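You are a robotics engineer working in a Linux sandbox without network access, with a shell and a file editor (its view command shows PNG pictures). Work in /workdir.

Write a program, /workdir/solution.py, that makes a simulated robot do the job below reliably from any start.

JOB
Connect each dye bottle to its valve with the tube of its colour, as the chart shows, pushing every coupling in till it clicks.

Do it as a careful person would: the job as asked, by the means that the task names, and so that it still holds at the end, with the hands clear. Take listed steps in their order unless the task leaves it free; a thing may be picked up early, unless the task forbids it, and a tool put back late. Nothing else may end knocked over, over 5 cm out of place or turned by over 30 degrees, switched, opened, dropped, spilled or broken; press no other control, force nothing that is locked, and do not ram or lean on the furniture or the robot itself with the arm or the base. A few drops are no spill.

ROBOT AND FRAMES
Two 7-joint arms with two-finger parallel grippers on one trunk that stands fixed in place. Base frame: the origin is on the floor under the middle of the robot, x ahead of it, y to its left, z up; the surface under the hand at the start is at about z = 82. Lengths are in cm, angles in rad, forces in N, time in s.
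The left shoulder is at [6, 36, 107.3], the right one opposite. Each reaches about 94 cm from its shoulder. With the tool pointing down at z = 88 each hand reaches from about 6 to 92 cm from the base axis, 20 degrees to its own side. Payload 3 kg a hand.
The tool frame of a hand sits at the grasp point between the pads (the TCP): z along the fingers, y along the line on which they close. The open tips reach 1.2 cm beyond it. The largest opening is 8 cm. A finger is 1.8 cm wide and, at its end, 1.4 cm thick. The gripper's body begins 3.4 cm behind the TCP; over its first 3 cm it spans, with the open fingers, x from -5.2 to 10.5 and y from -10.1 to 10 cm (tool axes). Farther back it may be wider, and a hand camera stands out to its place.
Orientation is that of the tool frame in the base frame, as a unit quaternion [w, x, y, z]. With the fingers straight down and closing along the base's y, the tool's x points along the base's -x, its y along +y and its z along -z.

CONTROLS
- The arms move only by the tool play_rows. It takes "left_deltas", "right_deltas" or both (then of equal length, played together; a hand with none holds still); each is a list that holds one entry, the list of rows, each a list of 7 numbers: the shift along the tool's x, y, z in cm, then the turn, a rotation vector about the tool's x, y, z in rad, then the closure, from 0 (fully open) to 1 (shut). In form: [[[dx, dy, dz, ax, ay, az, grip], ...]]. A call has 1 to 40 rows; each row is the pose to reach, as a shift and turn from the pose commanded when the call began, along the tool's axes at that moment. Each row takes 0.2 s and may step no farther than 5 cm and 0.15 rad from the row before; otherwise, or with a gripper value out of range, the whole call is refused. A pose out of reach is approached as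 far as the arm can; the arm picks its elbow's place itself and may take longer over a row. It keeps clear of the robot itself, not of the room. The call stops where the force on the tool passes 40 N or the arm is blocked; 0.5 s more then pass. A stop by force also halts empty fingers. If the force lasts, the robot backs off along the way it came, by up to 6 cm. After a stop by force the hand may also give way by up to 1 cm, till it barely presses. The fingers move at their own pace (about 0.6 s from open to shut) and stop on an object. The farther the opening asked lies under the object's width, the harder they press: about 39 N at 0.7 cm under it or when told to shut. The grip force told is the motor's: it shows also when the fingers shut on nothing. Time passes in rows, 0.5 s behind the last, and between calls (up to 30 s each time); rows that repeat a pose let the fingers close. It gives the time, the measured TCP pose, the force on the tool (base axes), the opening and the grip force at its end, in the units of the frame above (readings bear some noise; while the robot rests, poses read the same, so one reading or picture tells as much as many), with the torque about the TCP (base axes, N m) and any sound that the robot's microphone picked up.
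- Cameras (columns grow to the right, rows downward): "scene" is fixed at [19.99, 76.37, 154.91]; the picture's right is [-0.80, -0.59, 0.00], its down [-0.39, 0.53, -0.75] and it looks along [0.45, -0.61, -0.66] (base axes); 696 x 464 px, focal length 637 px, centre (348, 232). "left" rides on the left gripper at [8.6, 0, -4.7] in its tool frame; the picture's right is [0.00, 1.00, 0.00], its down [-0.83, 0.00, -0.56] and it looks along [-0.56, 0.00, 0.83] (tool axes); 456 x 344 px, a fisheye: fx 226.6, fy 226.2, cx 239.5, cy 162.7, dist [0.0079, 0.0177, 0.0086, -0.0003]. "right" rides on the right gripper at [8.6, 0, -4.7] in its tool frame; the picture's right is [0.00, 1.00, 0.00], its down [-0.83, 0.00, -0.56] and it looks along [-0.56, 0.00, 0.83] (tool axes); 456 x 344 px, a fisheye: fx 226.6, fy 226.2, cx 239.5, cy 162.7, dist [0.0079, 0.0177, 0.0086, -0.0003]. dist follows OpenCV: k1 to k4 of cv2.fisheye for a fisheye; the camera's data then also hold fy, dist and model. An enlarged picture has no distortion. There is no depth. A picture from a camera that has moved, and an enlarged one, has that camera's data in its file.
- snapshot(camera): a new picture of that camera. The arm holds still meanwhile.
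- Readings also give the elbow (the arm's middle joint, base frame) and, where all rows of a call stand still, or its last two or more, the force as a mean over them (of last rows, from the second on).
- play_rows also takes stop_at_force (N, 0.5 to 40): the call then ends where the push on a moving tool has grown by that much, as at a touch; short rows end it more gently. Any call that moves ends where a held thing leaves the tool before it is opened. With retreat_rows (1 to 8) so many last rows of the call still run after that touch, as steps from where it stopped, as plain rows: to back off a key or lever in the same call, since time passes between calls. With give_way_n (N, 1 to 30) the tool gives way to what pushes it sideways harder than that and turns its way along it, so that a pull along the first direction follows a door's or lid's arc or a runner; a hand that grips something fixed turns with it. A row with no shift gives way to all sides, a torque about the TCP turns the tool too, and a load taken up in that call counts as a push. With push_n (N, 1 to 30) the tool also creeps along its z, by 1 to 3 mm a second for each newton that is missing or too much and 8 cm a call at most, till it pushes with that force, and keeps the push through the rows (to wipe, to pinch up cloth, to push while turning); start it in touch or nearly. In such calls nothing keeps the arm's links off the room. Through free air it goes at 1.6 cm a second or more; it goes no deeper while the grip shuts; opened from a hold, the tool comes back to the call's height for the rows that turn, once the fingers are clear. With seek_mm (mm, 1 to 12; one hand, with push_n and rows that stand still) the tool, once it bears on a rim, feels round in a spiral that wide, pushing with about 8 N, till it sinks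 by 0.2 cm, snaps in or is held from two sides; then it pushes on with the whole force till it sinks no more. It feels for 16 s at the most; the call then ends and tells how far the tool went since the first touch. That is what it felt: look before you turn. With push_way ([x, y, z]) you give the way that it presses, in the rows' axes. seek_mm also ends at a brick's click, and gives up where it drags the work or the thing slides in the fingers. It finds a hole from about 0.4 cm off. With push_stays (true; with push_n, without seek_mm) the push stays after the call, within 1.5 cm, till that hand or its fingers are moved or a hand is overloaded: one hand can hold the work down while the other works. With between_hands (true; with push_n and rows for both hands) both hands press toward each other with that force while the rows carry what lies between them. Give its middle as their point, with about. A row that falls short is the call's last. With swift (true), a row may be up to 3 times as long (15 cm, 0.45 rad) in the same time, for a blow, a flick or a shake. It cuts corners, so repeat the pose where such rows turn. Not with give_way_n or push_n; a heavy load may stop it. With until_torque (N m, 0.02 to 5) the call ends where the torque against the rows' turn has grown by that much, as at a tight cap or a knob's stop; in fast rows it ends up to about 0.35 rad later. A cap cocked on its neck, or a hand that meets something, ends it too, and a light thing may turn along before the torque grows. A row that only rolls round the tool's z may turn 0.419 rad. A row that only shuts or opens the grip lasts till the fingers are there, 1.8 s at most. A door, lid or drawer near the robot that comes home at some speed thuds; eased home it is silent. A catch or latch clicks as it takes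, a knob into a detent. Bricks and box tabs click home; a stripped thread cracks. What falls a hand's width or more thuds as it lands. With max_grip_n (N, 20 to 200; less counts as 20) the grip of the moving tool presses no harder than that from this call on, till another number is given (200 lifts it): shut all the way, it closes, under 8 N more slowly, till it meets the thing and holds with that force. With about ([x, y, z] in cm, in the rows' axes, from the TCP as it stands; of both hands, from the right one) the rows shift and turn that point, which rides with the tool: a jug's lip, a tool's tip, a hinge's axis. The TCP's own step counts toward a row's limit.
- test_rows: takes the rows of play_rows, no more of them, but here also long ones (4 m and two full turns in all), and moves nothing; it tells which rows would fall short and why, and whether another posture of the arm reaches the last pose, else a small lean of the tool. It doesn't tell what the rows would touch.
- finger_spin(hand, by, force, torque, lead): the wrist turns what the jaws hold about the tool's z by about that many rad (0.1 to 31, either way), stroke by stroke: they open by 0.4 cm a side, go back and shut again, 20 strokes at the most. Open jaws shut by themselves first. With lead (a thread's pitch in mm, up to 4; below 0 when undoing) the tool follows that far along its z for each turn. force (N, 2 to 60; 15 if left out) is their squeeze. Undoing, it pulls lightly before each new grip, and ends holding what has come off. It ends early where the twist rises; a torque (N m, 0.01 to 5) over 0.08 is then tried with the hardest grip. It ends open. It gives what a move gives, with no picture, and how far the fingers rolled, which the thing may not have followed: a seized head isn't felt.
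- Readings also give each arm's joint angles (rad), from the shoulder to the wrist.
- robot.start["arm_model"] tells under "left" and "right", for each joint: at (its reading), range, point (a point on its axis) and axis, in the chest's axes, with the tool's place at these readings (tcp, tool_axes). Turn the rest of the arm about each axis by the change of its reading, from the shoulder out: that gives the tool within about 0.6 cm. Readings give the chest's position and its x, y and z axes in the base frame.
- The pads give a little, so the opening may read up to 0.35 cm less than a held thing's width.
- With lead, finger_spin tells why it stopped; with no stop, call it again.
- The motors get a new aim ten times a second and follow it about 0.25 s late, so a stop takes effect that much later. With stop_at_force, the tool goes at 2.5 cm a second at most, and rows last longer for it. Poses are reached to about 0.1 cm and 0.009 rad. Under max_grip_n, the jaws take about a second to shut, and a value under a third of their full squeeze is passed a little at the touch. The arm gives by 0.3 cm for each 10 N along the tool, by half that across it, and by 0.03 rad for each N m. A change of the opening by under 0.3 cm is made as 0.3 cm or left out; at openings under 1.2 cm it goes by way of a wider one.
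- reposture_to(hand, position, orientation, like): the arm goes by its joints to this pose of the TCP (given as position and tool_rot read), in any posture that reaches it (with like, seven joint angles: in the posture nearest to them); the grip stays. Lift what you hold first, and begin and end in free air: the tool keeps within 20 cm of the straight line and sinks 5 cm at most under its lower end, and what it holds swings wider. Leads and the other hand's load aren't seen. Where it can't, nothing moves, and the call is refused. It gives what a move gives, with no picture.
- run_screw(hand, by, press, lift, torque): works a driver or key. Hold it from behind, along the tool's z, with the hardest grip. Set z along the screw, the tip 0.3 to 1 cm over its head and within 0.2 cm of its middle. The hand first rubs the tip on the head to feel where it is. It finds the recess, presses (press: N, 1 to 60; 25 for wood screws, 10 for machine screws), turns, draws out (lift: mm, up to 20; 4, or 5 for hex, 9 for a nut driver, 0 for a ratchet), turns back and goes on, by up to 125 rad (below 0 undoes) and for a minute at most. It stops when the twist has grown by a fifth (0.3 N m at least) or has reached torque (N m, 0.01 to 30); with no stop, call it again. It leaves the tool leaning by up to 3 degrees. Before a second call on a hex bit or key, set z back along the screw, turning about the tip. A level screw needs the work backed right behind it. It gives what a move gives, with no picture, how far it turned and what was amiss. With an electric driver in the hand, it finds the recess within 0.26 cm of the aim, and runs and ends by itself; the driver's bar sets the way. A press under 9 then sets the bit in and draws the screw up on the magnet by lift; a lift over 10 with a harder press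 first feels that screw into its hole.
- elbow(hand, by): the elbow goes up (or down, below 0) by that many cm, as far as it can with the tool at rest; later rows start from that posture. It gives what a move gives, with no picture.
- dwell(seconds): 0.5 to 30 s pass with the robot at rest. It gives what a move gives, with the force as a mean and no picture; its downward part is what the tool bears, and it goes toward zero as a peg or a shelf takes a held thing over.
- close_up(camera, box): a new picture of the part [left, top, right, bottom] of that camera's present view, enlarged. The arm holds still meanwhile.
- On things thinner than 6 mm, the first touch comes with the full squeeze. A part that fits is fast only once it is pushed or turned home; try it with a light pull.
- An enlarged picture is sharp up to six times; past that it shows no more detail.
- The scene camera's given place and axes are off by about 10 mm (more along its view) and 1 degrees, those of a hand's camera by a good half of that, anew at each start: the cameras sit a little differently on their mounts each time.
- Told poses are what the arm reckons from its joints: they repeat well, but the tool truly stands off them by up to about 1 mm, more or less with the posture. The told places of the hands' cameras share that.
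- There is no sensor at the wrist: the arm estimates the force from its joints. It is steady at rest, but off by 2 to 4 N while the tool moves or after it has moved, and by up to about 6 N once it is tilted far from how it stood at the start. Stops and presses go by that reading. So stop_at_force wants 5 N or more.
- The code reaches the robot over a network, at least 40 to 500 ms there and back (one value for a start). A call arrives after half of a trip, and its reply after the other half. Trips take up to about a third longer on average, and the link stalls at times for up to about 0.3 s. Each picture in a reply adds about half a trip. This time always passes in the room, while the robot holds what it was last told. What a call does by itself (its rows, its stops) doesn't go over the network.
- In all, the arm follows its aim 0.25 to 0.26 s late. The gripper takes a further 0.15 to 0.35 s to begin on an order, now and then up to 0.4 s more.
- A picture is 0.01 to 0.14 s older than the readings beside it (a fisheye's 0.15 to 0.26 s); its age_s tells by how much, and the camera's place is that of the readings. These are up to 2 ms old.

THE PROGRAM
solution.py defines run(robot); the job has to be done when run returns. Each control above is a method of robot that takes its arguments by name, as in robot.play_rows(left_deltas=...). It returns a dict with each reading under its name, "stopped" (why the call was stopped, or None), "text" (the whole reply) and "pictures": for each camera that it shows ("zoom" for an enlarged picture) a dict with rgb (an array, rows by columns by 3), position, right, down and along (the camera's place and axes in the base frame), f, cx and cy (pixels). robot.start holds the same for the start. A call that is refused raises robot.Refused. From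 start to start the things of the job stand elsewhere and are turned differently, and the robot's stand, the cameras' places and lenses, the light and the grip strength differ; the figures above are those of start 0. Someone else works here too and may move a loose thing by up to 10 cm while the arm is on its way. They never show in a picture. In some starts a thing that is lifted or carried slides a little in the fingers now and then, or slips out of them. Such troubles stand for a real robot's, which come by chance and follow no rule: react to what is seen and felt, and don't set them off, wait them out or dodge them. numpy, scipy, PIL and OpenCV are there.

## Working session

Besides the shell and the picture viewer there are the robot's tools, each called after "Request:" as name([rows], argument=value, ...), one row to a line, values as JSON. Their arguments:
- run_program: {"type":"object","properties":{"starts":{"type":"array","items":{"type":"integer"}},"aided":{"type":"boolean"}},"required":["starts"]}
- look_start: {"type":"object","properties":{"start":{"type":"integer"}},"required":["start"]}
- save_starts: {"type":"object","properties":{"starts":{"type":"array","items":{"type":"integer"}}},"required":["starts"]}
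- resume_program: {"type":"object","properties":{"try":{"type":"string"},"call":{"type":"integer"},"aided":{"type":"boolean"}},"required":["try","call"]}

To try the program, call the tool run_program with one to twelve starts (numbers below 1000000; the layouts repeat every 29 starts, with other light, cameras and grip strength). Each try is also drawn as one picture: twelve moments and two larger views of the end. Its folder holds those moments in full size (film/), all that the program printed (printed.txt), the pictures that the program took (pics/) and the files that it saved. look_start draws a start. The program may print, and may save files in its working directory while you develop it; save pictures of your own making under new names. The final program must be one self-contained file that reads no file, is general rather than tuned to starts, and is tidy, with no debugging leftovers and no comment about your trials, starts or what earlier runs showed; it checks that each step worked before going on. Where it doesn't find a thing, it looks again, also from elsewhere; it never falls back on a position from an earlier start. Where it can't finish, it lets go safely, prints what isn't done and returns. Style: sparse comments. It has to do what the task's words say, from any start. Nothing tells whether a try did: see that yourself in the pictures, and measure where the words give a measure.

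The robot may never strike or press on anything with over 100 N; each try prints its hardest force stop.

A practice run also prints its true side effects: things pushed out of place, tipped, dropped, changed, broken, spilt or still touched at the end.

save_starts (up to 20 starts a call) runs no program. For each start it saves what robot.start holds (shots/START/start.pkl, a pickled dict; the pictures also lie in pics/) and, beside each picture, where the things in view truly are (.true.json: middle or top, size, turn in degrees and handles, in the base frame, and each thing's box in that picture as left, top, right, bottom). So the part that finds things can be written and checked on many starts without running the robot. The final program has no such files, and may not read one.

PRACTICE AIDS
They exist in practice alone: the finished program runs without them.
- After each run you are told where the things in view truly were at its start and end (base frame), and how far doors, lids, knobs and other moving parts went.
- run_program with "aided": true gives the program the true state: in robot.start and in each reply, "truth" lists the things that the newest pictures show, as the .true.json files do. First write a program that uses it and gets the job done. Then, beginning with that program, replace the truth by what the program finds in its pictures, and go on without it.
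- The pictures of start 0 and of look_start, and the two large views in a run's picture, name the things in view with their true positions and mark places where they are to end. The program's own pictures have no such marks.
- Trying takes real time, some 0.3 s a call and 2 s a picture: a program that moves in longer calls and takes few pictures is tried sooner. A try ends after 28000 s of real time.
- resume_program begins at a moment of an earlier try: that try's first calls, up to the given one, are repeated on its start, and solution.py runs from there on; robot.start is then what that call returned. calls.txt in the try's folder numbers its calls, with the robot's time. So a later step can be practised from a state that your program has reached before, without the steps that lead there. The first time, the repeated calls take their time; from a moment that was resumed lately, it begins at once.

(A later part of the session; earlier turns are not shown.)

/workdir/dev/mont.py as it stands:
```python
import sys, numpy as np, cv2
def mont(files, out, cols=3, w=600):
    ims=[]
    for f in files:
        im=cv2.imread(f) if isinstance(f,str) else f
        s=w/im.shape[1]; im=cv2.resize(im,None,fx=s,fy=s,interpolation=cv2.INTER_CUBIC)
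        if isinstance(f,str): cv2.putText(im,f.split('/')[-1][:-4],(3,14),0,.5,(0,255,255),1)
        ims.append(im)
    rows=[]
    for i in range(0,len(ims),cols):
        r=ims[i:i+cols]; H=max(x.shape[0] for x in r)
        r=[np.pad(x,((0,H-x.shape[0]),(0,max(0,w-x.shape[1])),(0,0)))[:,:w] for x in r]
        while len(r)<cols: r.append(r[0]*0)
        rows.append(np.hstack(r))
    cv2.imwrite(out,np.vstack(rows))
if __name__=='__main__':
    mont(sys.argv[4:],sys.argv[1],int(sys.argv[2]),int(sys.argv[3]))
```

```bash
cd /workdir && cat mk.sh && wc -l src/*.py && cat src/a_vision.py
```

```text
#!/bin/sh
cd /workdir; cat src/a_vision.py src/b_robot.py src/c_job.py src/dbg.py $1 > solution.py; python -m py_compile solution.py; rm -rf __pycache__; date
  447 src/a_vision.py
  140 src/b_robot.py
  231 src/c_job.py
   30 src/dbg.py
   21 src/x1.py
   20 src/x2.py
  889 total
"""Connects the dye bottles of a dosing unit to their valves, as the chart beside it shows.

Lengths are in cm. One hand plugs a coupling in while the other holds the loose unit down.
"""
import itertools

import cv2
import numpy as np
from scipy.optimize import least_squares, linear_sum_assignment
from scipy.spatial.transform import Rotation

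BENCH = 82.0
TRAY_FLOOR = 0.5
PITCH = 4.2
VALVE_HEIGHT = 2.6
BOTTLE_ROW = np.array([8.3, 0.0, 6.2])
RADIUS, HALF_BODY, TO_TIP = 0.71, 1.32, 2.6
SEATED = 1.28
X, Y, Z = np.eye(3)

# Hue of each dye, and how far below and above it a pixel may lie (degrees).
HUES = {"red": (-2, 22, 12), "orange": (23, 12, 13), "yellow": (49, 12, 22),
        "green": (130, 35, 35), "blue": (228, 22, 20), "purple": (272, 22, 30)}


def normed(v):
    return v / (np.linalg.norm(v, axis=-1, keepdims=True) + 1e-12)


def about_z(angle):
    return Rotation.from_rotvec(angle * Z).as_matrix()


def heading(yaw, pitch=0.0):
    return np.stack(np.broadcast_arrays(np.cos(yaw) * np.cos(pitch), np.sin(yaw) * np.cos(pitch),
                                        np.sin(pitch)), -1)


def wrapped(angle):
    return (angle + np.pi) % (2 * np.pi) - np.pi


def ramp(value, zero, one):
    return np.clip((value - zero) / (one - zero), 0, 1)


def patch_points(centre, across, down, half_w, half_h, step):
    s = np.arange(-round(half_w / step), round(half_w / step) + 1) * step
    t = np.arange(-round(half_h / step), round(half_h / step) + 1) * step
    return centre + s[None, :, None] * across + t[:, None, None] * down


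def white_point(rgb):
    image = rgb.astype(np.float32)
    top, low = image.max(2), image.min(2)
    pale = (top - low < 0.3 * top) & (top < 250)
    if pale.sum() < 200:
        return np.full(3, 220, np.float32)
    white = np.median(image[pale & (top >= np.percentile(top[pale], 85))], axis=0)
    return white * max(1.0, 170 / white.mean())


class View:
    """A picture with its camera; `mount` corrects the told place (turn, shift; camera axes)."""

    def __init__(self, picture, mount=None, white=None):
        self.white = white_point(picture["rgb"]) if white is None else white
        self.image = (picture["rgb"] / self.white).astype(np.float32)
        u, _, vt = np.linalg.svd(np.array([picture[k] for k in ("right", "down", "along")], float))
        self.told_axes, self.told_place = u @ vt, np.array(picture["position"], float)
        self.f = np.array([picture["f"], picture.get("fy", picture["f"])], float)
        self.c = np.array([picture["cx"], picture["cy"]], float)
        self.k = np.array(picture["dist"], float) if picture.get("model") == "fisheye" else None
        self.set_mount(np.zeros(6) if mount is None else mount)

    def set_mount(self, mount):
        self.axes = Rotation.from_rotvec(mount[:3]).as_matrix() @ self.told_axes
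        self.place = self.told_place + mount[3:] @ self.told_axes

    def _stretch(self, t):
        t2, k = t * t, self.k
        return 1 + t2 * (k[0] + t2 * (k[1] + t2 * (k[2] + t2 * k[3])))

    def project(self, points):
        q = (np.asarray(points, float) - self.place) @ self.axes.T
        if self.k is None:
            return q[..., :2] / np.maximum(q[..., 2:], 1e-3) * self.f + self.c
        r = np.hypot(q[..., 0], q[..., 1]) + 1e-9
        t = np.arctan2(r, q[..., 2])
        return q[..., :2] * (t * self._stretch(t) / r)[..., None] * self.f + self.c

    def ray(self, pixels):
        m = (np.asarray(pixels, float) - self.c) / self.f
        if self.k is None:
            return normed(np.concatenate([m, np.ones_like(m[..., :1])], -1) @ self.axes)
        d = np.linalg.norm(m, axis=-1) + 1e-9
        t = d
        for _ in range(12):
            t = d / self._stretch(t)
        return np.concatenate([m * (np.sin(t) / d)[..., None], np.cos(t)[..., None]], -1) @ self.axes

    def on_level(self, pixels, z):
        r = self.ray(pixels)
        return self.place + r * ((z - self.place[2]) / np.minimum(r[..., 2], -1e-3))[..., None]

    def inside(self, pixels, margin=0):
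        h, w = self.image.shape[:2]
        return ((pixels >= margin) & (pixels <= [w - 1 - margin, h - 1 - margin])).all(-1)

    def sample(self, points, image=None, order=cv2.INTER_LINEAR):
        """The picture at an array (rows, columns, 3) of points in the room."""
        return lookup(self.image if image is None else image, self.project(points), order)

    def tint(self, colour, blur=0.7):
        """How strongly each pixel has that colour, from 0 to about 0.8."""
        hue, saturation, value = cv2.split(
            cv2.cvtColor(cv2.GaussianBlur(self.image, (0, 0), blur), cv2.COLOR_RGB2HSV))
        middle, below, above = HUES[colour]
        off = (hue - middle + 180) % 360 - 180
        share = ramp(off, -below - 3, -below + 3) * ramp(off, above + 3, above - 3)
        return (share * saturation * value * ramp(saturation, 0.12, 0.3)).astype(np.float32)


def lookup(image, pixels, order=cv2.INTER_LINEAR):
    uv = np.clip(pixels, -1e4, 1e4).astype(np.float32)
    return cv2.remap(image, uv[..., 0], uv[..., 1], order)


class Solid:
    """A box from `low` to `high` in a frame of its own."""

    def __init__(self, origin, axes, low, high):
        self.origin, self.axes, self.low, self.high = origin, axes, np.array(low), np.array(high)

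    def gap(self, points):
        q = (points - self.origin) @ self.axes
        out = np.maximum(self.low - q, q - self.high)
        return np.linalg.norm(np.maximum(out, 0), axis=-1) + np.minimum(out.max(-1), 0)

    def hides(self, eye, points, margin=0.25):
        start, way = (eye - self.origin) @ self.axes, (points - eye) @ self.axes + 1e-9
        a, b = (self.low - margin - start) / way, (self.high + margin - start) / way
        enter, leave = np.minimum(a, b).max(-1), np.maximum(a, b).min(-1)
        return (enter < leave) & (enter < 1) & (leave > 0)


class Unit:
    """The dosing unit. Its x goes into the sockets, its y to the left; origin amid the valve faces.

    Sockets 0 to 5 are the valves and 6 to 11 the bottles, each from left to right.
    """

    def __init__(self, origin, yaw):
        self.origin, self.yaw, self.axes = np.array(origin, float), float(yaw), about_z(yaw)
        row = np.outer((2.5 - np.arange(6)) * PITCH, Y)
        self.places = np.vstack([row, row + BOTTLE_ROW])
        self.sockets = self.world(self.places)
        self.bench = self.origin[2] - VALVE_HEIGHT

    def world(self, local):
        return self.origin + np.asarray(local, float) @ self.axes.T

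    def local(self, point):
        return (np.asarray(point, float) - self.origin) @ self.axes

    def solids(self, plugged):
        boxes = [((0.6, -13, -2.6), (8, 13, 2.8)), ((0, -11.4, -0.9), (0.6, 11.4, 0.9)),
                 ((8, -13, -2.6), (17.5, 13, 4.2)), ((8.3, -11.4, 4.2), (10.3, 11.4, 7.1)),
                 ((10.3, -12.5, 4.2), (14.3, 12.5, 11.5)), ((10.8, -12, 11.5), (13.8, 12, 13.8))]
        boxes += [(self.places[s] - [3.5, 0.7, 0.7], self.places[s] + [0, 0.7, 0.7]) for s in plugged]
        return [Solid(self.origin, self.axes, *box) for box in boxes]


def rough_unit(view):
    """Where the white block with its row of coloured bottles stands, and how well that fits."""
    image = cv2.GaussianBlur(view.image, (0, 0), 1.0)
    top, low = image.max(2), image.min(2)
    white, dark = ramp(low, 0.4, 0.65), ramp(top, 0.55, 0.4)
    vivid = ramp((top - low) / (top + 0.1), 0.3, 0.5)
    gaps, centres = np.arange(-2, 3) * PITCH, (np.arange(6) - 2.5) * PITCH
    marks = [(white, [(x, y, 2.45) for x in (3.8, 6.3) for y in np.linspace(-12, 12, 9)]),
             (white, [(0.6, y, z) for y in (-12.2, *gaps, 12.2) for z in (-1.5, 1.0)]),
             (dark, [(-1.5, y, -2.35) for y in np.linspace(-12, 12, 9)]),
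             (dark, [(8.3, y, 4.05) for y in gaps]),
             (1 - white, [(x, y, 2.45) for x in (3.8, 6.3) for y in (-14, 14)]),
             (vivid, [(11.0, y + d, 6.8) for y in centres for d in (-1.3, 1.3)]),
             (white, [(10.4, y, 11.2) for y in centres]),
             (dark, [(12.3, y, 13.8) for y in centres])]
    step = 0.5
    floor = patch_points(np.array([65.0, 0, BENCH + VALVE_HEIGHT]), Y, X, 60, 45, step)
    levels = {(n, z): view.sample(floor + z * Z, cue)
              for n, (cue, points) in enumerate(marks) for z in {p[2] for p in points}}
    best = (None, 0.0)
    for yaw in np.radians(np.arange(-30, 31, 3)):
        score = np.zeros(floor.shape[:2], np.float32)
        for n, (_, points) in enumerate(marks):
            for point in points:
                shift = np.round(about_z(yaw)[:2] @ point / step).astype(int)
                score += np.roll(levels[n, point[2]], -shift, (0, 1)) / (len(points) * len(marks))
        i, j = np.unravel_index(score.argmax(), score.shape)
        if score[i, j] > best[1]:
            best = (Unit(floor[i, j], yaw), float(score[i, j]))
    return best


def find_bore(view, centre, axes, search):
    """The pixel of the dark bore of a socket near `centre`, or None."""
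    step, radius = 0.05, 0.6
    if not view.inside(view.project(centre), 6):
        return None
    points = patch_points(centre, axes[:, 1], axes[:, 2], search + radius, search + radius, step)
    grey = view.sample(points, order=cv2.INTER_CUBIC).mean(2)
    n = round(radius / step)
    r = np.hypot(*np.mgrid[-n:n + 1, -n:n + 1]) * step
    score = cv2.matchTemplate(grey, ramp(r, 0.25, 0.45).astype(np.float32), cv2.TM_CCOEFF_NORMED,
                              mask=(r <= radius).astype(np.float32))
    score = np.nan_to_num(score, nan=0, posinf=0, neginf=0)
    i, j = np.unravel_index(score.argmax(), score.shape)
    if score[i, j] < 0.75 or not (0 < i < score.shape[0] - 1 and 0 < j < score.shape[1] - 1):
        return None
    window = grey[i:i + 2 * n + 1, j:j + 2 * n + 1]
    if window[(r > 0.45) & (r < radius)].mean() - window[r < 0.2].mean() < 0.07:
        return None

    def peak(a, b, c):
        return 0.5 * (a - c) / min(a - 2 * b + c, -1e-9)

    shift = peak(*score[i, j - 1:j + 2]) * axes[:, 1] + peak(*score[i - 1:i + 2, j]) * axes[:, 2]
    return view.project(points[i + n, j + n] + shift * step)


def fit_unit(views, unit, sockets, searches, mount=None):
    """Fits the unit to the bores of `sockets`; without a `mount`, its height and the mount as well.

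    Gives the unit, the mount and the sockets seen where the fit puts them, once for each view.
    """
    free = 10 if mount is None else 3
    start = np.array([*unit.origin[:2], unit.yaw, unit.origin[2], *(np.zeros(6) if mount is None else mount)])
    spread = np.array([1.0, 1.0, 0.06, 0.5, 0.01, 0.01, 0.01, 0.5, 0.5, 0.7])[:free]

    def build(values):
        values = np.concatenate([values, start[free:]])
        for view in views:
            view.set_mount(values[4:])
        return Unit(values[[0, 1, 3]], values[2]), values[4:]

    def misses(values):
        placed = build(values)[0].sockets
        return np.concatenate([view.project(placed[list(bores)]) - np.array(list(bores.values()))
                               for view, bores in zip(views, found) if bores])

    values = start[:free]
    for search in searches:
        unit = build(values)[0]
        found = [{s: bore for s in sockets
                  if (bore := find_bore(view, unit.sockets[s], unit.axes, search)) is not None}
                 for view in views]
        if not any(found):
            return unit, start[4:], []
        values = least_squares(lambda v: np.append(misses(v) / 0.4, (v - start[:free]) / spread),
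                               values, loss="soft_l1").x
    close = np.linalg.norm(misses(values), axis=1) < 1.2
    return *build(values), [s for s, good in zip(itertools.chain(*found), close) if good]


def outlines(view, centres, axes):
    """Pixels round the outlines of coupling bodies at these poses, and their outward normals."""
    to_eye = view.place - centres
    along = (to_eye * axes).sum(-1, keepdims=True)
    aside = to_eye - along * axes
    near, across = normed(aside)[:, None], np.cross(axes, normed(aside))[:, None]
    edge = np.arccos(np.minimum(RADIUS / (np.linalg.norm(aside, axis=-1, keepdims=True) + 1e-9), 0.999))
    share = np.linspace(0, 1, 16)
    turns = {end: edge + share * (np.where(end * along > HALF_BODY, 2 * np.pi, 0) - 2 * edge) for end in (-1, 1)}
    rear, front = (view.project((centres + end * HALF_BODY * axes)[:, None] + RADIUS * (
        np.cos(turn)[..., None] * near + np.sin(turn)[..., None] * across)) for end, turn in turns.items())
    front = front[:, ::-1]
    between = np.linspace(0, 1, 12)[1:-1, None]
    corners = np.concatenate([rear, rear[:, -1:] + between * (front[:, :1] - rear[:, -1:]),
                              front, front[:, -1:] + between * (rear[:, :1] - front[:, -1:])], 1)
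    sides = np.roll(corners, -1, 1) - corners
    points = corners + sides / 2
    normals = sides[..., ::-1] * [1, -1]
    outward = np.sign((normals * (points - points.mean(1, keepdims=True))).sum((1, 2), keepdims=True))
    behind_ferrule = np.abs((turns[-1][:, 1:] + turns[-1][:, :-1]) / 2 - np.pi) < 0.6
    normals[:, :len(share) - 1][behind_ferrule] = 0
    return points, normals * outward


def fit_coupling(views, colour, frame, centre, spread):
    """Fits a coupling's body to the edges of its colour; it is thought to lie along the x of `frame`.

    `spread` is the doubt about its shift along the frame's axes, its yaw and its pitch. Gives the
    body's middle, its axis and the share of its outline that the pictures show.
    """
    tints = [view.tint(colour) for view in views]
    scales = [view.f[0] / np.linalg.norm(view.place - centre) for view in views]
    random = np.random.default_rng(0)

    def poses(values):
        return centre + values[:, :3] @ frame.T, heading(values[:, 3], values[:, 4]) @ frame.T

    def steps(values, images, reach):
        for view, image, scale in zip(views, images, scales):
            points, normals = outlines(view, *poses(values))
            offset = normed(normals) * max(1.2, reach * scale)
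            inner, outer = lookup(image, points - offset), lookup(image, points + offset)
            lengths = np.linalg.norm(normals, axis=-1)
            yield (inner - outer) / (np.maximum(inner, outer) + 0.1), lengths / lengths.sum(1, keepdims=True)

    mean, covariance = np.zeros(5), np.diag(np.square(spread))
    for reach in (0.25, 0.12, 0.06, 0.025):
        images = [cv2.GaussianBlur(t, (0, 0), max(0.3, 0.5 * reach * s)) for t, s in zip(tints, scales)]
        covariance += np.diag(np.square(0.4 * reach * np.array(spread)))
        for _ in range(7):
            values = random.multivariate_normal(mean, covariance, 300)
            score = sum((step * weight).sum(1) for step, weight in steps(values, images, reach))
            best = values[np.argsort(0.004 * np.square(values / spread).sum(1) - score)[:30]]
            covariance = (best - mean).T @ (best - mean) / len(best)
            mean = best.mean(0)
    shown = min(((step > 0.2) * weight).sum() for step, weight in steps(mean[None], tints, 0.07))
    middle, axis = poses(mean[None])
    return middle[0], axis[0], float(shown)


def bottle_colours(views, unit):
    """The colours of the dyes from left to right, or None if they are not all plain to see."""
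    spots = np.array([[[10.6, y + dy, z] for dy in (-1.2, -0.9, 0.9, 1.2) for z in (6.6, 7.2, 7.8)]
                      for y in unit.places[6:, 1]])
    return sorted_colours(views, unit.world(spots), 50)


def sorted_colours(views, spots, percentile):
    """Gives each of six sets of spots a colour of its own, or None."""
    table = np.mean([[np.percentile(view.sample(spots, view.tint(colour)), percentile, axis=-1)
                      for colour in HUES] for view in views], axis=0).T
    chosen = linear_sum_assignment(-table)[1]
    if (chosen == table.argmax(1)).all() and table.max(1).min() > 0.06:
        return [list(HUES)[n] for n in chosen]
    return None


def read_chart(view, bench):
    """The colour of the line that ends at each of the chart's six valve dots, and the chart's board."""
    pitch, height, lean = 6.35, 7.6, 0.55
    grey = view.image.max(2)
    match = np.zeros_like(grey)
    for radius in (2.5, 3.5, 4.5, 6):
        n = int(np.ceil(1.7 * radius))
        dot = ramp(np.hypot(*np.mgrid[-n:n + 1, -n:n + 1]), radius - 1, radius + 1).astype(np.float32)
        padded = cv2.copyMakeBorder(grey, n, n, n, n, cv2.BORDER_REPLICATE)
        match = np.maximum(match, cv2.matchTemplate(padded, dot, cv2.TM_CCOEFF_NORMED))
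    peaks = np.argwhere((match == cv2.dilate(match, np.ones((7, 7)))) & (match > 0.75) & (grey < 0.5))
    dots = view.on_level(peaks[np.argsort(-match[tuple(peaks.T)])[:40], ::-1], bench + height)
    for first, last in itertools.permutations(dots, 2):
        span = first - last
        if abs(np.linalg.norm(span) / (5 * pitch) - 1) > 0.12 or span[1] < abs(span[0]):
            continue
        off = np.linalg.norm(np.linspace(first, last, 6)[:, None] - dots, axis=-1)
        if off.min(1).max() > 0.9:
            continue
        row, left = dots[off.argmin(1)], normed(span)
        up = np.cos(lean) * Z + np.sin(lean) * np.cross(left, Z)
        stub = patch_points(1.4 * up, left, up, 0.4, 0.3, 0.1).reshape(-1, 3)
        colours = sorted_colours([view], row[:, None] + stub, 75)
        if colours:
            axes = np.column_stack([np.cross(left, up), left, up])
            return colours, Solid(row.mean(0), axes, (0, -21, -9), (8, 21, 22))
    return None, None


class Ground:
    """The bench seen from above in one picture, less what the solids hide."""

    STEP = 0.15

    def __init__(self, view, unit, solids, edge):
        self.view = view
        centre = np.array([unit.origin[0] + 2, view.place[1], unit.bench + RADIUS + TRAY_FLOOR / 2])
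        self.points = patch_points(centre, Y, X, 36, 28, self.STEP)
        self.pixels = view.project(self.points)
        coarse = self.points[::2, ::2]
        hidden = np.any([solid.hides(view.place, coarse) for solid in solids], axis=0)
        hidden = hidden.repeat(2, 0).repeat(2, 1)[:self.points.shape[0], :self.points.shape[1]]
        self.seen = view.inside(self.pixels) & ~hidden & (self.points[..., 0] > edge)
        self.tints = {colour: lookup(view.tint(colour), self.pixels) * self.seen for colour in HUES}
        pale = lookup(view.image.min(2), self.pixels)
        pale = np.where(self.seen & (cv2.dilate(sum(self.tints.values()), disc(2)) < 0.04), pale, 9)
        smooth = cv2.morphologyEx(pale, cv2.MORPH_CLOSE, disc(3))
        self.rim = (pale < 9) & (pale - cv2.erode(smooth, disc(5)) > 0.3)

    def clutter(self, colour=None, middle=None, axis=None):
        """Where rims, tubes and couplings are, less the one coupling given with the start of its tube."""
        taken = self.rim.copy()
        for name, tint in self.tints.items():
            there = tint > 0.05
            if name == colour:
                offset, way = (self.points - middle)[..., :2], normed(axis[:2])
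                there &= np.linalg.norm(offset - np.clip(offset @ way, -3, 1)[..., None] * way, axis=-1) > 1.25
            taken |= there
        return taken.astype(np.float32)

    def at(self, image, points):
        cells = (np.asarray(points)[..., 1::-1] - self.points[0, 0, 1::-1]) / self.STEP
        flat = lookup(image.astype(np.float32), cells.reshape(-1, cells.shape[-2], 2))
        return flat.reshape(cells.shape[:-1])

    def couplings(self, colour):
        """The couplings of that colour that lie about, as (middle, axis towards the stem)."""
        tint = self.tints[colour]
        thick = cv2.morphologyEx(tint, cv2.MORPH_OPEN, disc(3))
        thick = cv2.GaussianBlur(thick * (cv2.morphologyEx(tint, cv2.MORPH_OPEN, disc(13)) < 0.08), (0, 0), 3)
        peaks = np.argwhere((thick == cv2.dilate(thick, disc(4))) & (thick > 0.06))
        found = []
        for i, j in sorted(peaks, key=lambda p: -thick[tuple(p)])[:8]:
            if any(np.linalg.norm((self.points[i, j] - middle)[:2]) < 1.2 for middle, _ in found):
                continue
            strength = np.minimum(tint / thick[i, j], 1)
            centre, yaw = self._likeliest(strength, self.points[i, j])
            middle, axis, shown = fit_coupling([self.view], colour, about_z(yaw), centre,
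                                               [0.4, 0.3, 0.15, 0.2, 0.05])
            if shown > 0.55 and self._tube_behind(strength, middle, axis) > 0.12:
                found.append((middle, axis))
        return found

    def _likeliest(self, strength, near):
        yaws = np.radians(np.arange(0, 180, 10))
        axes, sides = heading(yaws)[:, None], heading(yaws + np.pi / 2)[:, None]

        def mean(centre, across):
            a, b = (m.reshape(-1, 1) for m in np.meshgrid(np.linspace(-1.15, 1.15, 7), across))
            return self.at(strength, centre + a * axes + b * sides).mean(1)

        centres = [near + [*shift, 0] for shift in itertools.product(np.linspace(-0.6, 0.6, 5), repeat=2)]
        score = np.array([mean(c, (-0.45, 0, 0.45)) - 0.7 * mean(c, (-1.15, 1.15)) for c in centres])
        i, j = np.unravel_index(score.argmax(), score.shape)
        ways = (yaws[j], yaws[j] + np.pi)
        return centres[i], max(ways, key=lambda yaw: self._tube_behind(strength, centres[i], heading(yaw)))

    def _tube_behind(self, strength, middle, axis):
        back, swing = np.meshgrid(np.linspace(2.6, 4.1, 6), np.linspace(-0.3, 0.3, 13), indexing="ij")
        points = middle - back[..., None] * heading(np.arctan2(axis[1], axis[0]) + swing)
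        return self.at(strength, points).max(1).mean()


def disc(radius):
    return cv2.getStructuringElement(cv2.MORPH_ELLIPSE, (2 * radius + 1, 2 * radius + 1))
```

```bash
cd /workdir && cat src/b_robot.py src/dbg.py src/x2.py
```

```text
DOWN = np.diag([-1.0, 1.0, -1.0])
LEAN = 0.35


class Trouble(Exception):
    """A step went wrong in a way that looking again may mend."""


def attitude(angles):
    """The tool's axes for (yaw, lean, roll): it faces along the yaw, its fingers forward by the lean."""
    yaw, lean, roll = angles
    return Rotation.from_euler("ZXY", [yaw, roll, -lean]).as_matrix() @ DOWN


def angles_of(axes, near_yaw):
    yaw, roll, lean = Rotation.from_matrix(axes @ DOWN).as_euler("ZXY") * [1, 1, -1]
    return np.array([near_yaw + wrapped(yaw - near_yaw), lean, roll])


def hand_points(opening):
    """Points on the gripper that could meet something first, in the tool's frame."""
    body = itertools.product((-2.2, 0, 2.2), np.linspace(-10.2, 10.2, 15), (-3.4, -7, -10.3))
    block = itertools.product((-5.3,), (-2.5, 0, 2.5), (-4.5, -8.3))
    camera = itertools.product((7.4, 11.1), (-2.1, 0, 2.1), (-5.0, -8.5))
    fingers = [(x, side * (opening / 2 + thick), z) for x in (-0.9, 0.9) for side in (-1, 1)
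               for thick, z in ((0, 1.2), (1.4, 1.2), (1.5, -0.8), (2.4, -2.4))]
    return np.array([*body, *block, *camera, *fingers])


def tip_depth(lean):
    """How far the fingers' lowest corner lies under the TCP."""
    return 1.2 * np.cos(lean) + 0.9 * abs(np.sin(lean))


class Link:
    """The robot, its latest readings and the sounds heard so far."""

    def __init__(self, robot):
        self.robot, self.readings, self.sounds = robot, dict(robot.start), []

    def call(self, control, **arguments):
        try:
            reply = getattr(self.robot, control)(**arguments)
        except self.robot.Refused as refusal:
            raise Trouble(f"{control} was refused: {refusal}")
        self.readings.update(reply)
        if reply.get("heard"):
            self.sounds.append(str(reply["heard"]))
        return reply


class Hand:
    def __init__(self, link, name):
        self.link, self.name, self.side = link, name, 1 if name == "left" else -1
        self.closure, self.yaw = 0.0, 0.0
        self.mount, self.white, self.bench = np.zeros(6), None, BENCH
        self.shoulder = np.array([6, 36 * self.side, 107.3])
        self.first = View(link.readings["pictures"][name]), self.position, self.axes

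    @property
    def position(self):
        return np.array(self.link.readings[self.name + "_position"], float)

    @property
    def axes(self):
        w, x, y, z = self.link.readings[self.name + "_tool_rot"]
        return Rotation.from_quat([x, y, z, w]).as_matrix()

    @property
    def angles(self):
        return angles_of(self.axes, self.yaw)

    @property
    def opening(self):
        return float(self.link.readings[self.name + "_gripper_width"])

    def reaches(self, position, angles):
        """Whether arm and wrist have room to spare at that pose."""
        along = attitude(angles)[:, 2]
        wrist = position - 20.7 * along - self.shoulder
        stretch = np.hypot(wrist @ along, np.linalg.norm(np.cross(wrist, along)) - 8.8)
        twist = self.side * (angles[0] - np.arctan2(wrist[1], wrist[0]))
        return 20 < stretch < 70.5 and -3.3 < twist < 1.75

    def play(self, rows, **options):
        rows = [[*map(float, row), self.closure] for row in rows]
        return self.link.call("play_rows", **{self.name + "_deltas": [rows]}, **options)["stopped"]

    def move(self, position, angles=None, step=4.0, settle=0, opening=None, **options):
        """Goes straight towards a pose; gives the reason if that was stopped."""
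        angles = self.angles if angles is None else np.array(angles, float)
        if opening is not None:
            self.closure = float(np.clip(1 - opening / 8, 0, 1))
        for _ in range(5):
            start, start_angles, axes = self.position, self.angles, self.axes
            count = int(max(np.linalg.norm(position - start) / step, np.abs(angles - start_angles).sum() / 0.14)) + 1
            shares = np.arange(1, min(count, 40 - settle) + 1) / count
            shares = shares[shares * np.abs(angles - start_angles).sum() < 2.6]
            rows = [[*(share * (position - start) @ axes), *Rotation.from_matrix(
                axes.T @ attitude(start_angles + share * (angles - start_angles))).as_rotvec()] for share in shares]
            stopped = self.play(rows + rows[-1:] * settle, **options)
            self.yaw = start_angles[0] + shares[-1] * (angles[0] - start_angles[0])
            if stopped or len(shares) == count:
                return stopped
        return "too far"

    def go(self, position, angles=None, **options):
        """As move, for free air: not getting there is trouble."""
        for _ in range(2):
            stopped = self.move(position, angles, **options)
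            if stopped:
                raise Trouble(f"the {self.name} hand was stopped: {stopped}")
            if np.linalg.norm(self.position - position) < 0.6:
                return
        raise Trouble(f"the {self.name} hand can't reach {np.round(position, 1)}")

    def grip(self, opening, lift=0.0):
        self.closure = float(np.clip(1 - opening / 8, 0, 1))
        self.play([[*(lift * Z @ self.axes), 0, 0, 0]] * 4)

    def press(self, way, force, rows, **options):
        return self.play([[0] * 6] * rows, push_n=force, push_way=[*map(float, way @ self.axes)], **options)

    def look(self):
        picture = self.link.call("snapshot", camera=self.name)["pictures"][self.name]
        return View(picture, self.mount, self.white)

    def look_at(self, point, half_width):
        """An enlarged picture that shows that many cm to each side of a point."""
        view, position, axes = self.first
        view.set_mount(self.mount)
        as_at_first = position + axes @ ((point - self.position) @ self.axes)
        half = np.clip(half_width * view.f[0] / np.linalg.norm(as_at_first - view.place), 40, 150)
        size = np.array(view.image.shape[1::-1])
        middle = np.clip(view.project(as_at_first), half, size - half)
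        box = [int(round(edge)) for edge in (*(middle - half), *(middle + half))]
        return View(self.link.call("close_up", camera=self.name, box=box)["pictures"]["zoom"],
                    self.mount, self.white)


import pickle
np.set_printoptions(suppress=True, precision=2, linewidth=200)
LOG = open("log.txt", "w", buffering=1)
LINK = []
def note(tag, *things):
    out = [np.round(t, 2).tolist() if isinstance(t, (np.ndarray, float, np.floating)) else t for t in things]
    link = LINK[0]
    colours = [t for t in things if isinstance(t, str) and t in HUES]
    points = [t for t in things if isinstance(t, np.ndarray) and t.shape == (3,) and t[2] > 70]
    truth = [t for t in link.readings.get("truth", []) if colours and t["name"] == colours[0] + " coupling"]
    if truth and points:
        truth = [min(truth, key=lambda t: np.linalg.norm(t["centre"] - points[0]))]
    extra = [(t["centre"], t.get("yaw", -90) + 90, 90 - t.get("tilt", 90)) for t in truth]
    print(f"#{link.count} p{link.pics} t{link.readings['time']:.0f} {tag}", *out, *(["TRUE", *extra] if extra else []), file=LOG)
_call = Link.call
Link.count = Link.pics = 0
def call(self, control, **arguments):
    LINK[:] = [self]
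    reply = _call(self, control, **arguments)
    self.count += 1
    if reply.get("pictures"):
        self.pics += 1
        pickle.dump({**self.readings}, open(f"p{self.pics:03d}.pkl", "wb"))
    extra = [l for l in reply["text"].split("\n") if l and not l.startswith(("left", "right", "chest", "time", "truth", "taken"))]
    if control == "play_rows" and extra:
        note("   reply", [k for k in arguments if k.endswith("deltas")][0][0], *extra)
    return reply
Link.call = call


def run(robot):
    j = Job(robot); L, R = j.hands
    j.learn_scene(); note("scene", j.wanted, j.unit.origin, L.mount, R.mount, L.bench, R.bench)
    def fetch(hand, colour, where, leans=(LEAN,)):
        g = j.survey(hand, j.spot(*where, 0)); ends = []
        for m, a in g.couplings(colour):
            p = j.plan_grip(hand, colour, m, a, g, leans); note("seen", colour, m, a, j.unit.local(m), p and p[0])
            if p: ends.append((p[0], m, a))
        if not ends: raise Trouble("none")
        _, m, a = min(ends, key=lambda e: e[0])
        j.take(hand, colour, m, a, g, leans)
    try:
        fetch(L, "yellow", (3, 20), (LEAN, 0.1)); j.plug(L, "yellow", 0)
        fetch(L, "yellow", (0, 18)); j.plug(L, "yellow", 7)
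        fetch(L, "orange", (0, 22)); j.link.call("snapshot", camera="scene"); j.plug(L, "orange", 1)
    except Trouble as t:
        note("TROUBLE", str(t))
    j.survey(L, j.spot(-5, 10, 0)); j.link.call("snapshot", camera="scene")
```

```bash
cd /workdir && cat src/c_job.py; cat dev/v.py; ls; ls runs | tail -12
```

```text
SAFE = 20.0
CARRY = 12.0
OPENING = 3.2
FRONT_EDGE = 18.0


class Job:
    def __init__(self, robot):
        self.link = Link(robot)
        self.left, self.right = self.hands = Hand(self.link, "left"), Hand(self.link, "right")
        self.unit = self.board = self.edge = None
        self.wanted, self.plugged = [], set()

    def other(self, hand):
        return self.right if hand is self.left else self.left

    def solids(self):
        return (self.unit.solids(self.plugged) if self.unit else []) + ([self.board] if self.board else [])

    def unit_for(self, hand):
        """The unit at the height at which that hand's camera sees it."""
        return Unit([*self.unit.origin[:2], hand.bench + VALVE_HEIGHT], self.unit.yaw)

    def spot(self, x, y, height):
        """A point given along the unit's x and y, at a height over the bench."""
        return self.unit.world([x, y, height - VALVE_HEIGHT])

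    def room(self, position, angles, opening=OPENING):
        points = position + hand_points(opening) @ attitude(angles).T
        return min((solid.gap(points).min() for solid in self.solids()), default=np.inf)

    # Getting about

    def travel(self, hand, position, angles, height=SAFE, **options):
        """Goes there by way of a height at which the hand passes over all that is in between."""
        start, start_angles, angles = hand.position, hand.angles, np.array(angles, float)
        for level in np.arange(BENCH + height, BENCH + SAFE + 4, 2):
            a, b = start + max(0, level - start[2]) * Z, position + max(0, level - position[2]) * Z
            if all(self.room(a + s * (b - a), start_angles + s * (angles - start_angles), hand.opening) > 1
                   for s in np.linspace(0, 1, 15)):
                break
        step = options.get("step", 4.0)
        if a[2] > start[2] + 0.5:
            hand.go(a, step=step)
        if b[2] > position[2] + 0.5:
            hand.go(b, angles, step=step)
        hand.go(position, angles, **options)

    def rest(self, hand):
        home = np.array([34, 46 * hand.side, BENCH + 26])
        if np.linalg.norm(hand.position - home) > 1:
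            self.travel(hand, home, (0, LEAN, 0), height=15)

    # Learning the scene

    def find_unit(self, hand, views=()):
        stands = iter([(42, 0, 32), (48, -12 * hand.side, 36), (48, 12 * hand.side, 36), (36, 0, 40)])
        views = list(views)
        while True:
            if not views:
                stand = next(stands, None)
                if stand is None:
                    raise Trouble("the dosing unit is nowhere to be seen")
                hand.go(np.array(stand) + BENCH * Z, (0, 0.2, 0), settle=2)
                views.append(hand.look())
            unit, score = rough_unit(views.pop())
            if score > 0.72:
                self.unit = unit
                return

    def calibrate(self, hand):
        """Finds the camera's true mount and the unit's place from several views of the sockets."""
        views = []
        for x, y, height, yaw, lean in ((-8, 0, 20, 0, 0.75), (-2, 0, 20, 0, 0), (-7, 6, 14, -0.6, LEAN),
                                        (-6, 0, 9, 0, LEAN), (-7, -6, 14, 0.6, LEAN), (-7, 0, 15, 0, LEAN)):
            self.travel(hand, self.spot(x, y, height), (self.unit.yaw + yaw, lean, 0), height=0, settle=2)
            views.append(hand.look())
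        unit, mount, seen = fit_unit(views, self.unit, range(12), (1.5, 0.9, 0.5, 0.4))
        colours = bottle_colours(views, unit)
        if len(seen) < 50 or len(set(seen)) < 12 or not colours:
            raise Trouble("the sockets are not where the unit seemed to be")
        self.unit, hand.mount, hand.bench = unit, mount, unit.bench
        hand.white = np.median([view.white for view in views], axis=0)
        return colours

    def study_chart(self):
        for side, x, y, height in ((1, -4, 33, 24), (1, -10, 28, 28), (1, -2, 42, 22), (1, -14, 38, 30),
                                   (-1, -6, 33, 26), (-1, -14, 28, 30)):
            hand = self.left if side > 0 else self.right
            self.travel(hand, self.spot(x, side * y, height), (self.unit.yaw, 0.45, 0), settle=2, opening=8)
            colours, board = read_chart(hand.look(), hand.bench)
            if colours:
                self.board = board
                return colours
        raise Trouble("the chart can't be read")

    def learn_scene(self):
        self.rest(self.left)
        self.find_unit(self.right, [self.right.first[0]])
        self.calibrate(self.right)
        self.rest(self.right)
        bottles = self.calibrate(self.left)
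        self.wanted = self.study_chart() + bottles
        self.edge = self.unit.origin[0] - FRONT_EDGE

    def survey(self, hand, point):
        """A picture of the bench round a point, from above."""
        self.rest(self.other(hand))
        x, y, _ = self.unit.local(point)
        stand, angles = self.spot(np.clip(x, -6, 10), y, SAFE), (self.unit.yaw, 0.0, 0)
        while not hand.reaches(stand, angles):
            stand = stand + normed((hand.shoulder - stand) * [1, 1, 0])
        self.travel(hand, stand, angles, settle=2, opening=8)
        return Ground(hand.look(), self.unit_for(hand), self.solids(), self.edge)

    # Handling a coupling

    def plan_grip(self, hand, colour, middle, axis, ground, leans):
        """The cheapest way to take a lying coupling, as (cost, position, angles, opening), or None."""
        clutter, plans = ground.clutter(colour, middle, axis), []
        skews = np.radians([0, 12, -12, 24, -24, 36, -36, 48, -48, 60, -60])
        for lean, skew, play in itertools.product(leans, skews, (1.6, 0.8)):
            yaw = wrapped(np.arctan2(axis[1], axis[0]) + skew + 0.8 * hand.side) - 0.8 * hand.side
            span = min(2 * RADIUS + 1.8 * abs(np.sin(skew)), 3.0) / max(np.cos(skew), 0.85)
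            angles, opening = np.array([yaw, lean, 0]), span + play
            rise = tip_depth(lean) - RADIUS
            position = middle - (0.1 + rise * np.tan(lean)) * heading(yaw) + rise * Z
            if not (hand.reaches(position, angles) and hand.reaches(position + 7 * Z, angles)):
                continue
            room = self.room(position, angles, opening)
            if room > 0.35:
                swept = patch_points(middle, heading(yaw), heading(yaw + np.pi / 2), 1.2, opening / 2 + 1.5, 0.15)
                cost = (skew ** 2 + 0.5 * max(0, 1.2 - room) + 0.1 * leans.index(lean) + 0.05 * (play < 1)
                        + 2 * ground.at(clutter, swept).sum() * 0.15 ** 2)
                plans.append((cost, position, angles, opening))
        return min(plans, key=lambda plan: plan[0], default=None)

    def take(self, hand, colour, middle, axis, ground, leans=(LEAN,)):
        plan = self.plan_grip(hand, colour, middle, axis, ground, leans)
        if plan is None:
            raise Trouble(f"no room to take the {colour} coupling")
        _, position, angles, opening = plan
        self.travel(hand, position + 7 * Z, angles, height=CARRY, settle=2, opening=5)
        views = [ground.view, hand.look_at(middle, 4.0)]
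        frame = about_z(np.arctan2(axis[1], axis[0]))
        middle, axis, shown = fit_coupling(views, colour, frame, middle, [0.4, 0.3, 0.3, 0.12, 0.08])
        note("near", colour, middle, axis, shown)
        plan = self.plan_grip(hand, colour, middle, axis, ground, leans)
        if shown < 0.5 or plan is None:
            raise Trouble(f"the {colour} coupling is not as it seemed")
        cost, position, angles, opening = plan
        note("plan", cost, position, angles, opening, self.room(position, angles, opening))
        hand.go(position + 2.2 * Z, angles, step=2, settle=1, opening=opening)
        stopped = hand.move(position + 0.7 * Z, angles, step=0.5, stop_at_force=8)
        stopped = stopped or hand.move(position - 0.5 * Z, angles, step=0.15, stop_at_force=7)
        note("touch", stopped, hand.position - position)
        if hand.position[2] > position[2] + 0.6:
            raise Trouble(f"the fingers don't get down to the {colour} coupling")
        hand.grip(0, lift=0.1)
        note("width", hand.opening)
        if not 1.05 < hand.opening < 1.55:
            raise Trouble(f"the {colour} coupling is not in the fingers")

    def lay(self, hand, x, y, yaw=0.0, floor=0.0):
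        lean = hand.angles[1]
        position = self.spot(x, y, floor + tip_depth(lean) + 0.25)
        self.travel(hand, position + 1.5 * Z, (self.unit.yaw + yaw, lean, 0), height=CARRY, step=2.5)
        hand.move(position, step=0.4, stop_at_force=7)
        hand.grip(OPENING)
        hand.go(hand.position + 8 * Z)

    def gauge(self, hand, colour):
        """The tip and the axis of the held coupling, in the tool's frame."""
        yaw, lean, _ = hand.angles
        rise = tip_depth(lean) - RADIUS + 0.1
        middle = hand.position + (0.1 + rise * np.tan(lean)) * heading(yaw) - rise * Z
        view = hand.look_at(middle, 2.2)
        middle, axis, shown = fit_coupling([view], colour, about_z(yaw), middle, [0.5, 0.06, 0.25, 0.04, 0.12])
        note("gauge", colour, middle, axis, shown, (middle - hand.position) @ about_z(yaw))
        if shown < 0.55:
            raise Trouble(f"the {colour} coupling sits badly in the fingers")
        return (middle + TO_TIP * axis - hand.position) @ hand.axes, axis @ hand.axes

    def steady_unit(self, holder, socket):
        """Presses the unit onto the bench, as near to the socket as the working hand leaves room for."""
        y = np.clip(self.unit.places[socket, 1] + 14.4 * holder.side, -12.1, 12.1)
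        touch = self.unit.world([2.4, y, 4.67])
        angles = (self.unit.yaw - holder.side * np.pi / 2, 0.5, 0.45 * holder.side)
        self.travel(holder, touch + [-2, 3 * holder.side, 9], angles, height=15, opening=0)
        holder.go(touch + Z, angles, step=2.5)
        holder.press(-Z, 20, 10, push_stays=True)
        note("hold", holder.position - touch, self.link.readings[holder.name + "_contact_force"])

    def track_unit(self, hand):
        free = [s for s in range(12) if s not in self.plugged]
        unit, _, seen = fit_unit([hand.look()], self.unit_for(hand), free, (1.3, 0.4), hand.mount)
        note("track", unit.origin - self.unit.origin, np.degrees(unit.yaw), seen)
        if seen:
            self.unit = unit

    def plug(self, hand, colour, socket):
        holder, (x, y, z) = self.other(hand), self.unit.places[socket]
        angles = (self.unit.yaw, hand.angles[1], 0)
        self.travel(hand, self.unit.world([x - 6.5, y, z + 7]), angles, height=CARRY, step=2.5, settle=2)
        self.steady_unit(holder, socket)
        self.track_unit(hand)
        hand.go(self.unit.world([-7, y, 3.9]) if socket < 6 else self.unit.world([-1, y, 6.6]), angles, step=2.5, settle=2)
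        tip, axis = self.gauge(hand, colour)
        unit = self.unit_for(hand)
        way = unit.axes[:, 0]
        axes = Rotation.align_vectors([way], [attitude(angles) @ axis])[0].as_matrix() @ attitude(angles)
        angles = angles_of(axes, unit.yaw)
        mouth = unit.sockets[socket] - axes @ tip
        hand.go(mouth - 1.8 * way, angles, step=1.5)
        hand.go(mouth - 0.45 * way, angles, step=0.5, settle=2)
        note("aim", unit.local(hand.position + hand.axes @ tip) - unit.places[socket], colour, hand.position)
        heard = len(self.link.sounds)
        hand.press(way, 22, 3, seek_mm=4)
        snapped = any("snap" in sound for sound in self.link.sounds[heard:])
        note("push", snapped, unit.local(hand.position + hand.axes @ tip) - unit.places[socket], colour, hand.position)
        if snapped:
            self.plugged.add(socket)
            hand.grip(2.5)
            hand.go(hand.position + [-1, 0, 8], step=2)
        else:
            hand.move(hand.position - 3 * way, step=0.5)
        holder.go(holder.position + [-2, 3 * holder.side, 9])
        self.rest(holder)
        return snapped
import sys,pickle,numpy as np,cv2
sys.path.insert(0,'/workdir/dev')
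from mont import mont
import glob
if __name__=='__main__':
    run=glob.glob('/workdir/runs/'+sys.argv[1]+'*')[0] if '_' not in sys.argv[1] else '/workdir/runs/'+sys.argv[1]
    ims=[]
    for n in sys.argv[3:]:
        d=pickle.load(open(f'{run}/p{int(n):03d}.pkl','rb')); k,p=list(d['pictures'].items())[0]
        im=np.ascontiguousarray(p['rgb'][:,:,::-1] if k=='scene' else p['rgb'][::-1,::-1,::-1]); cv2.putText(im,n,(3,18),0,.6,(0,255,255),2); ims.append(im)
    mont(ims,'/workdir/pics/m.png',int(sys.argv[2]),456)
dev
mk.sh
pics
runs
shots
solution.py
src
start0
010_start0
011_start0
012_start0
013_start0
014_start0
015_start0
016_start0
017_start0
018_start0
019_start0
019_start13
019_start2
```

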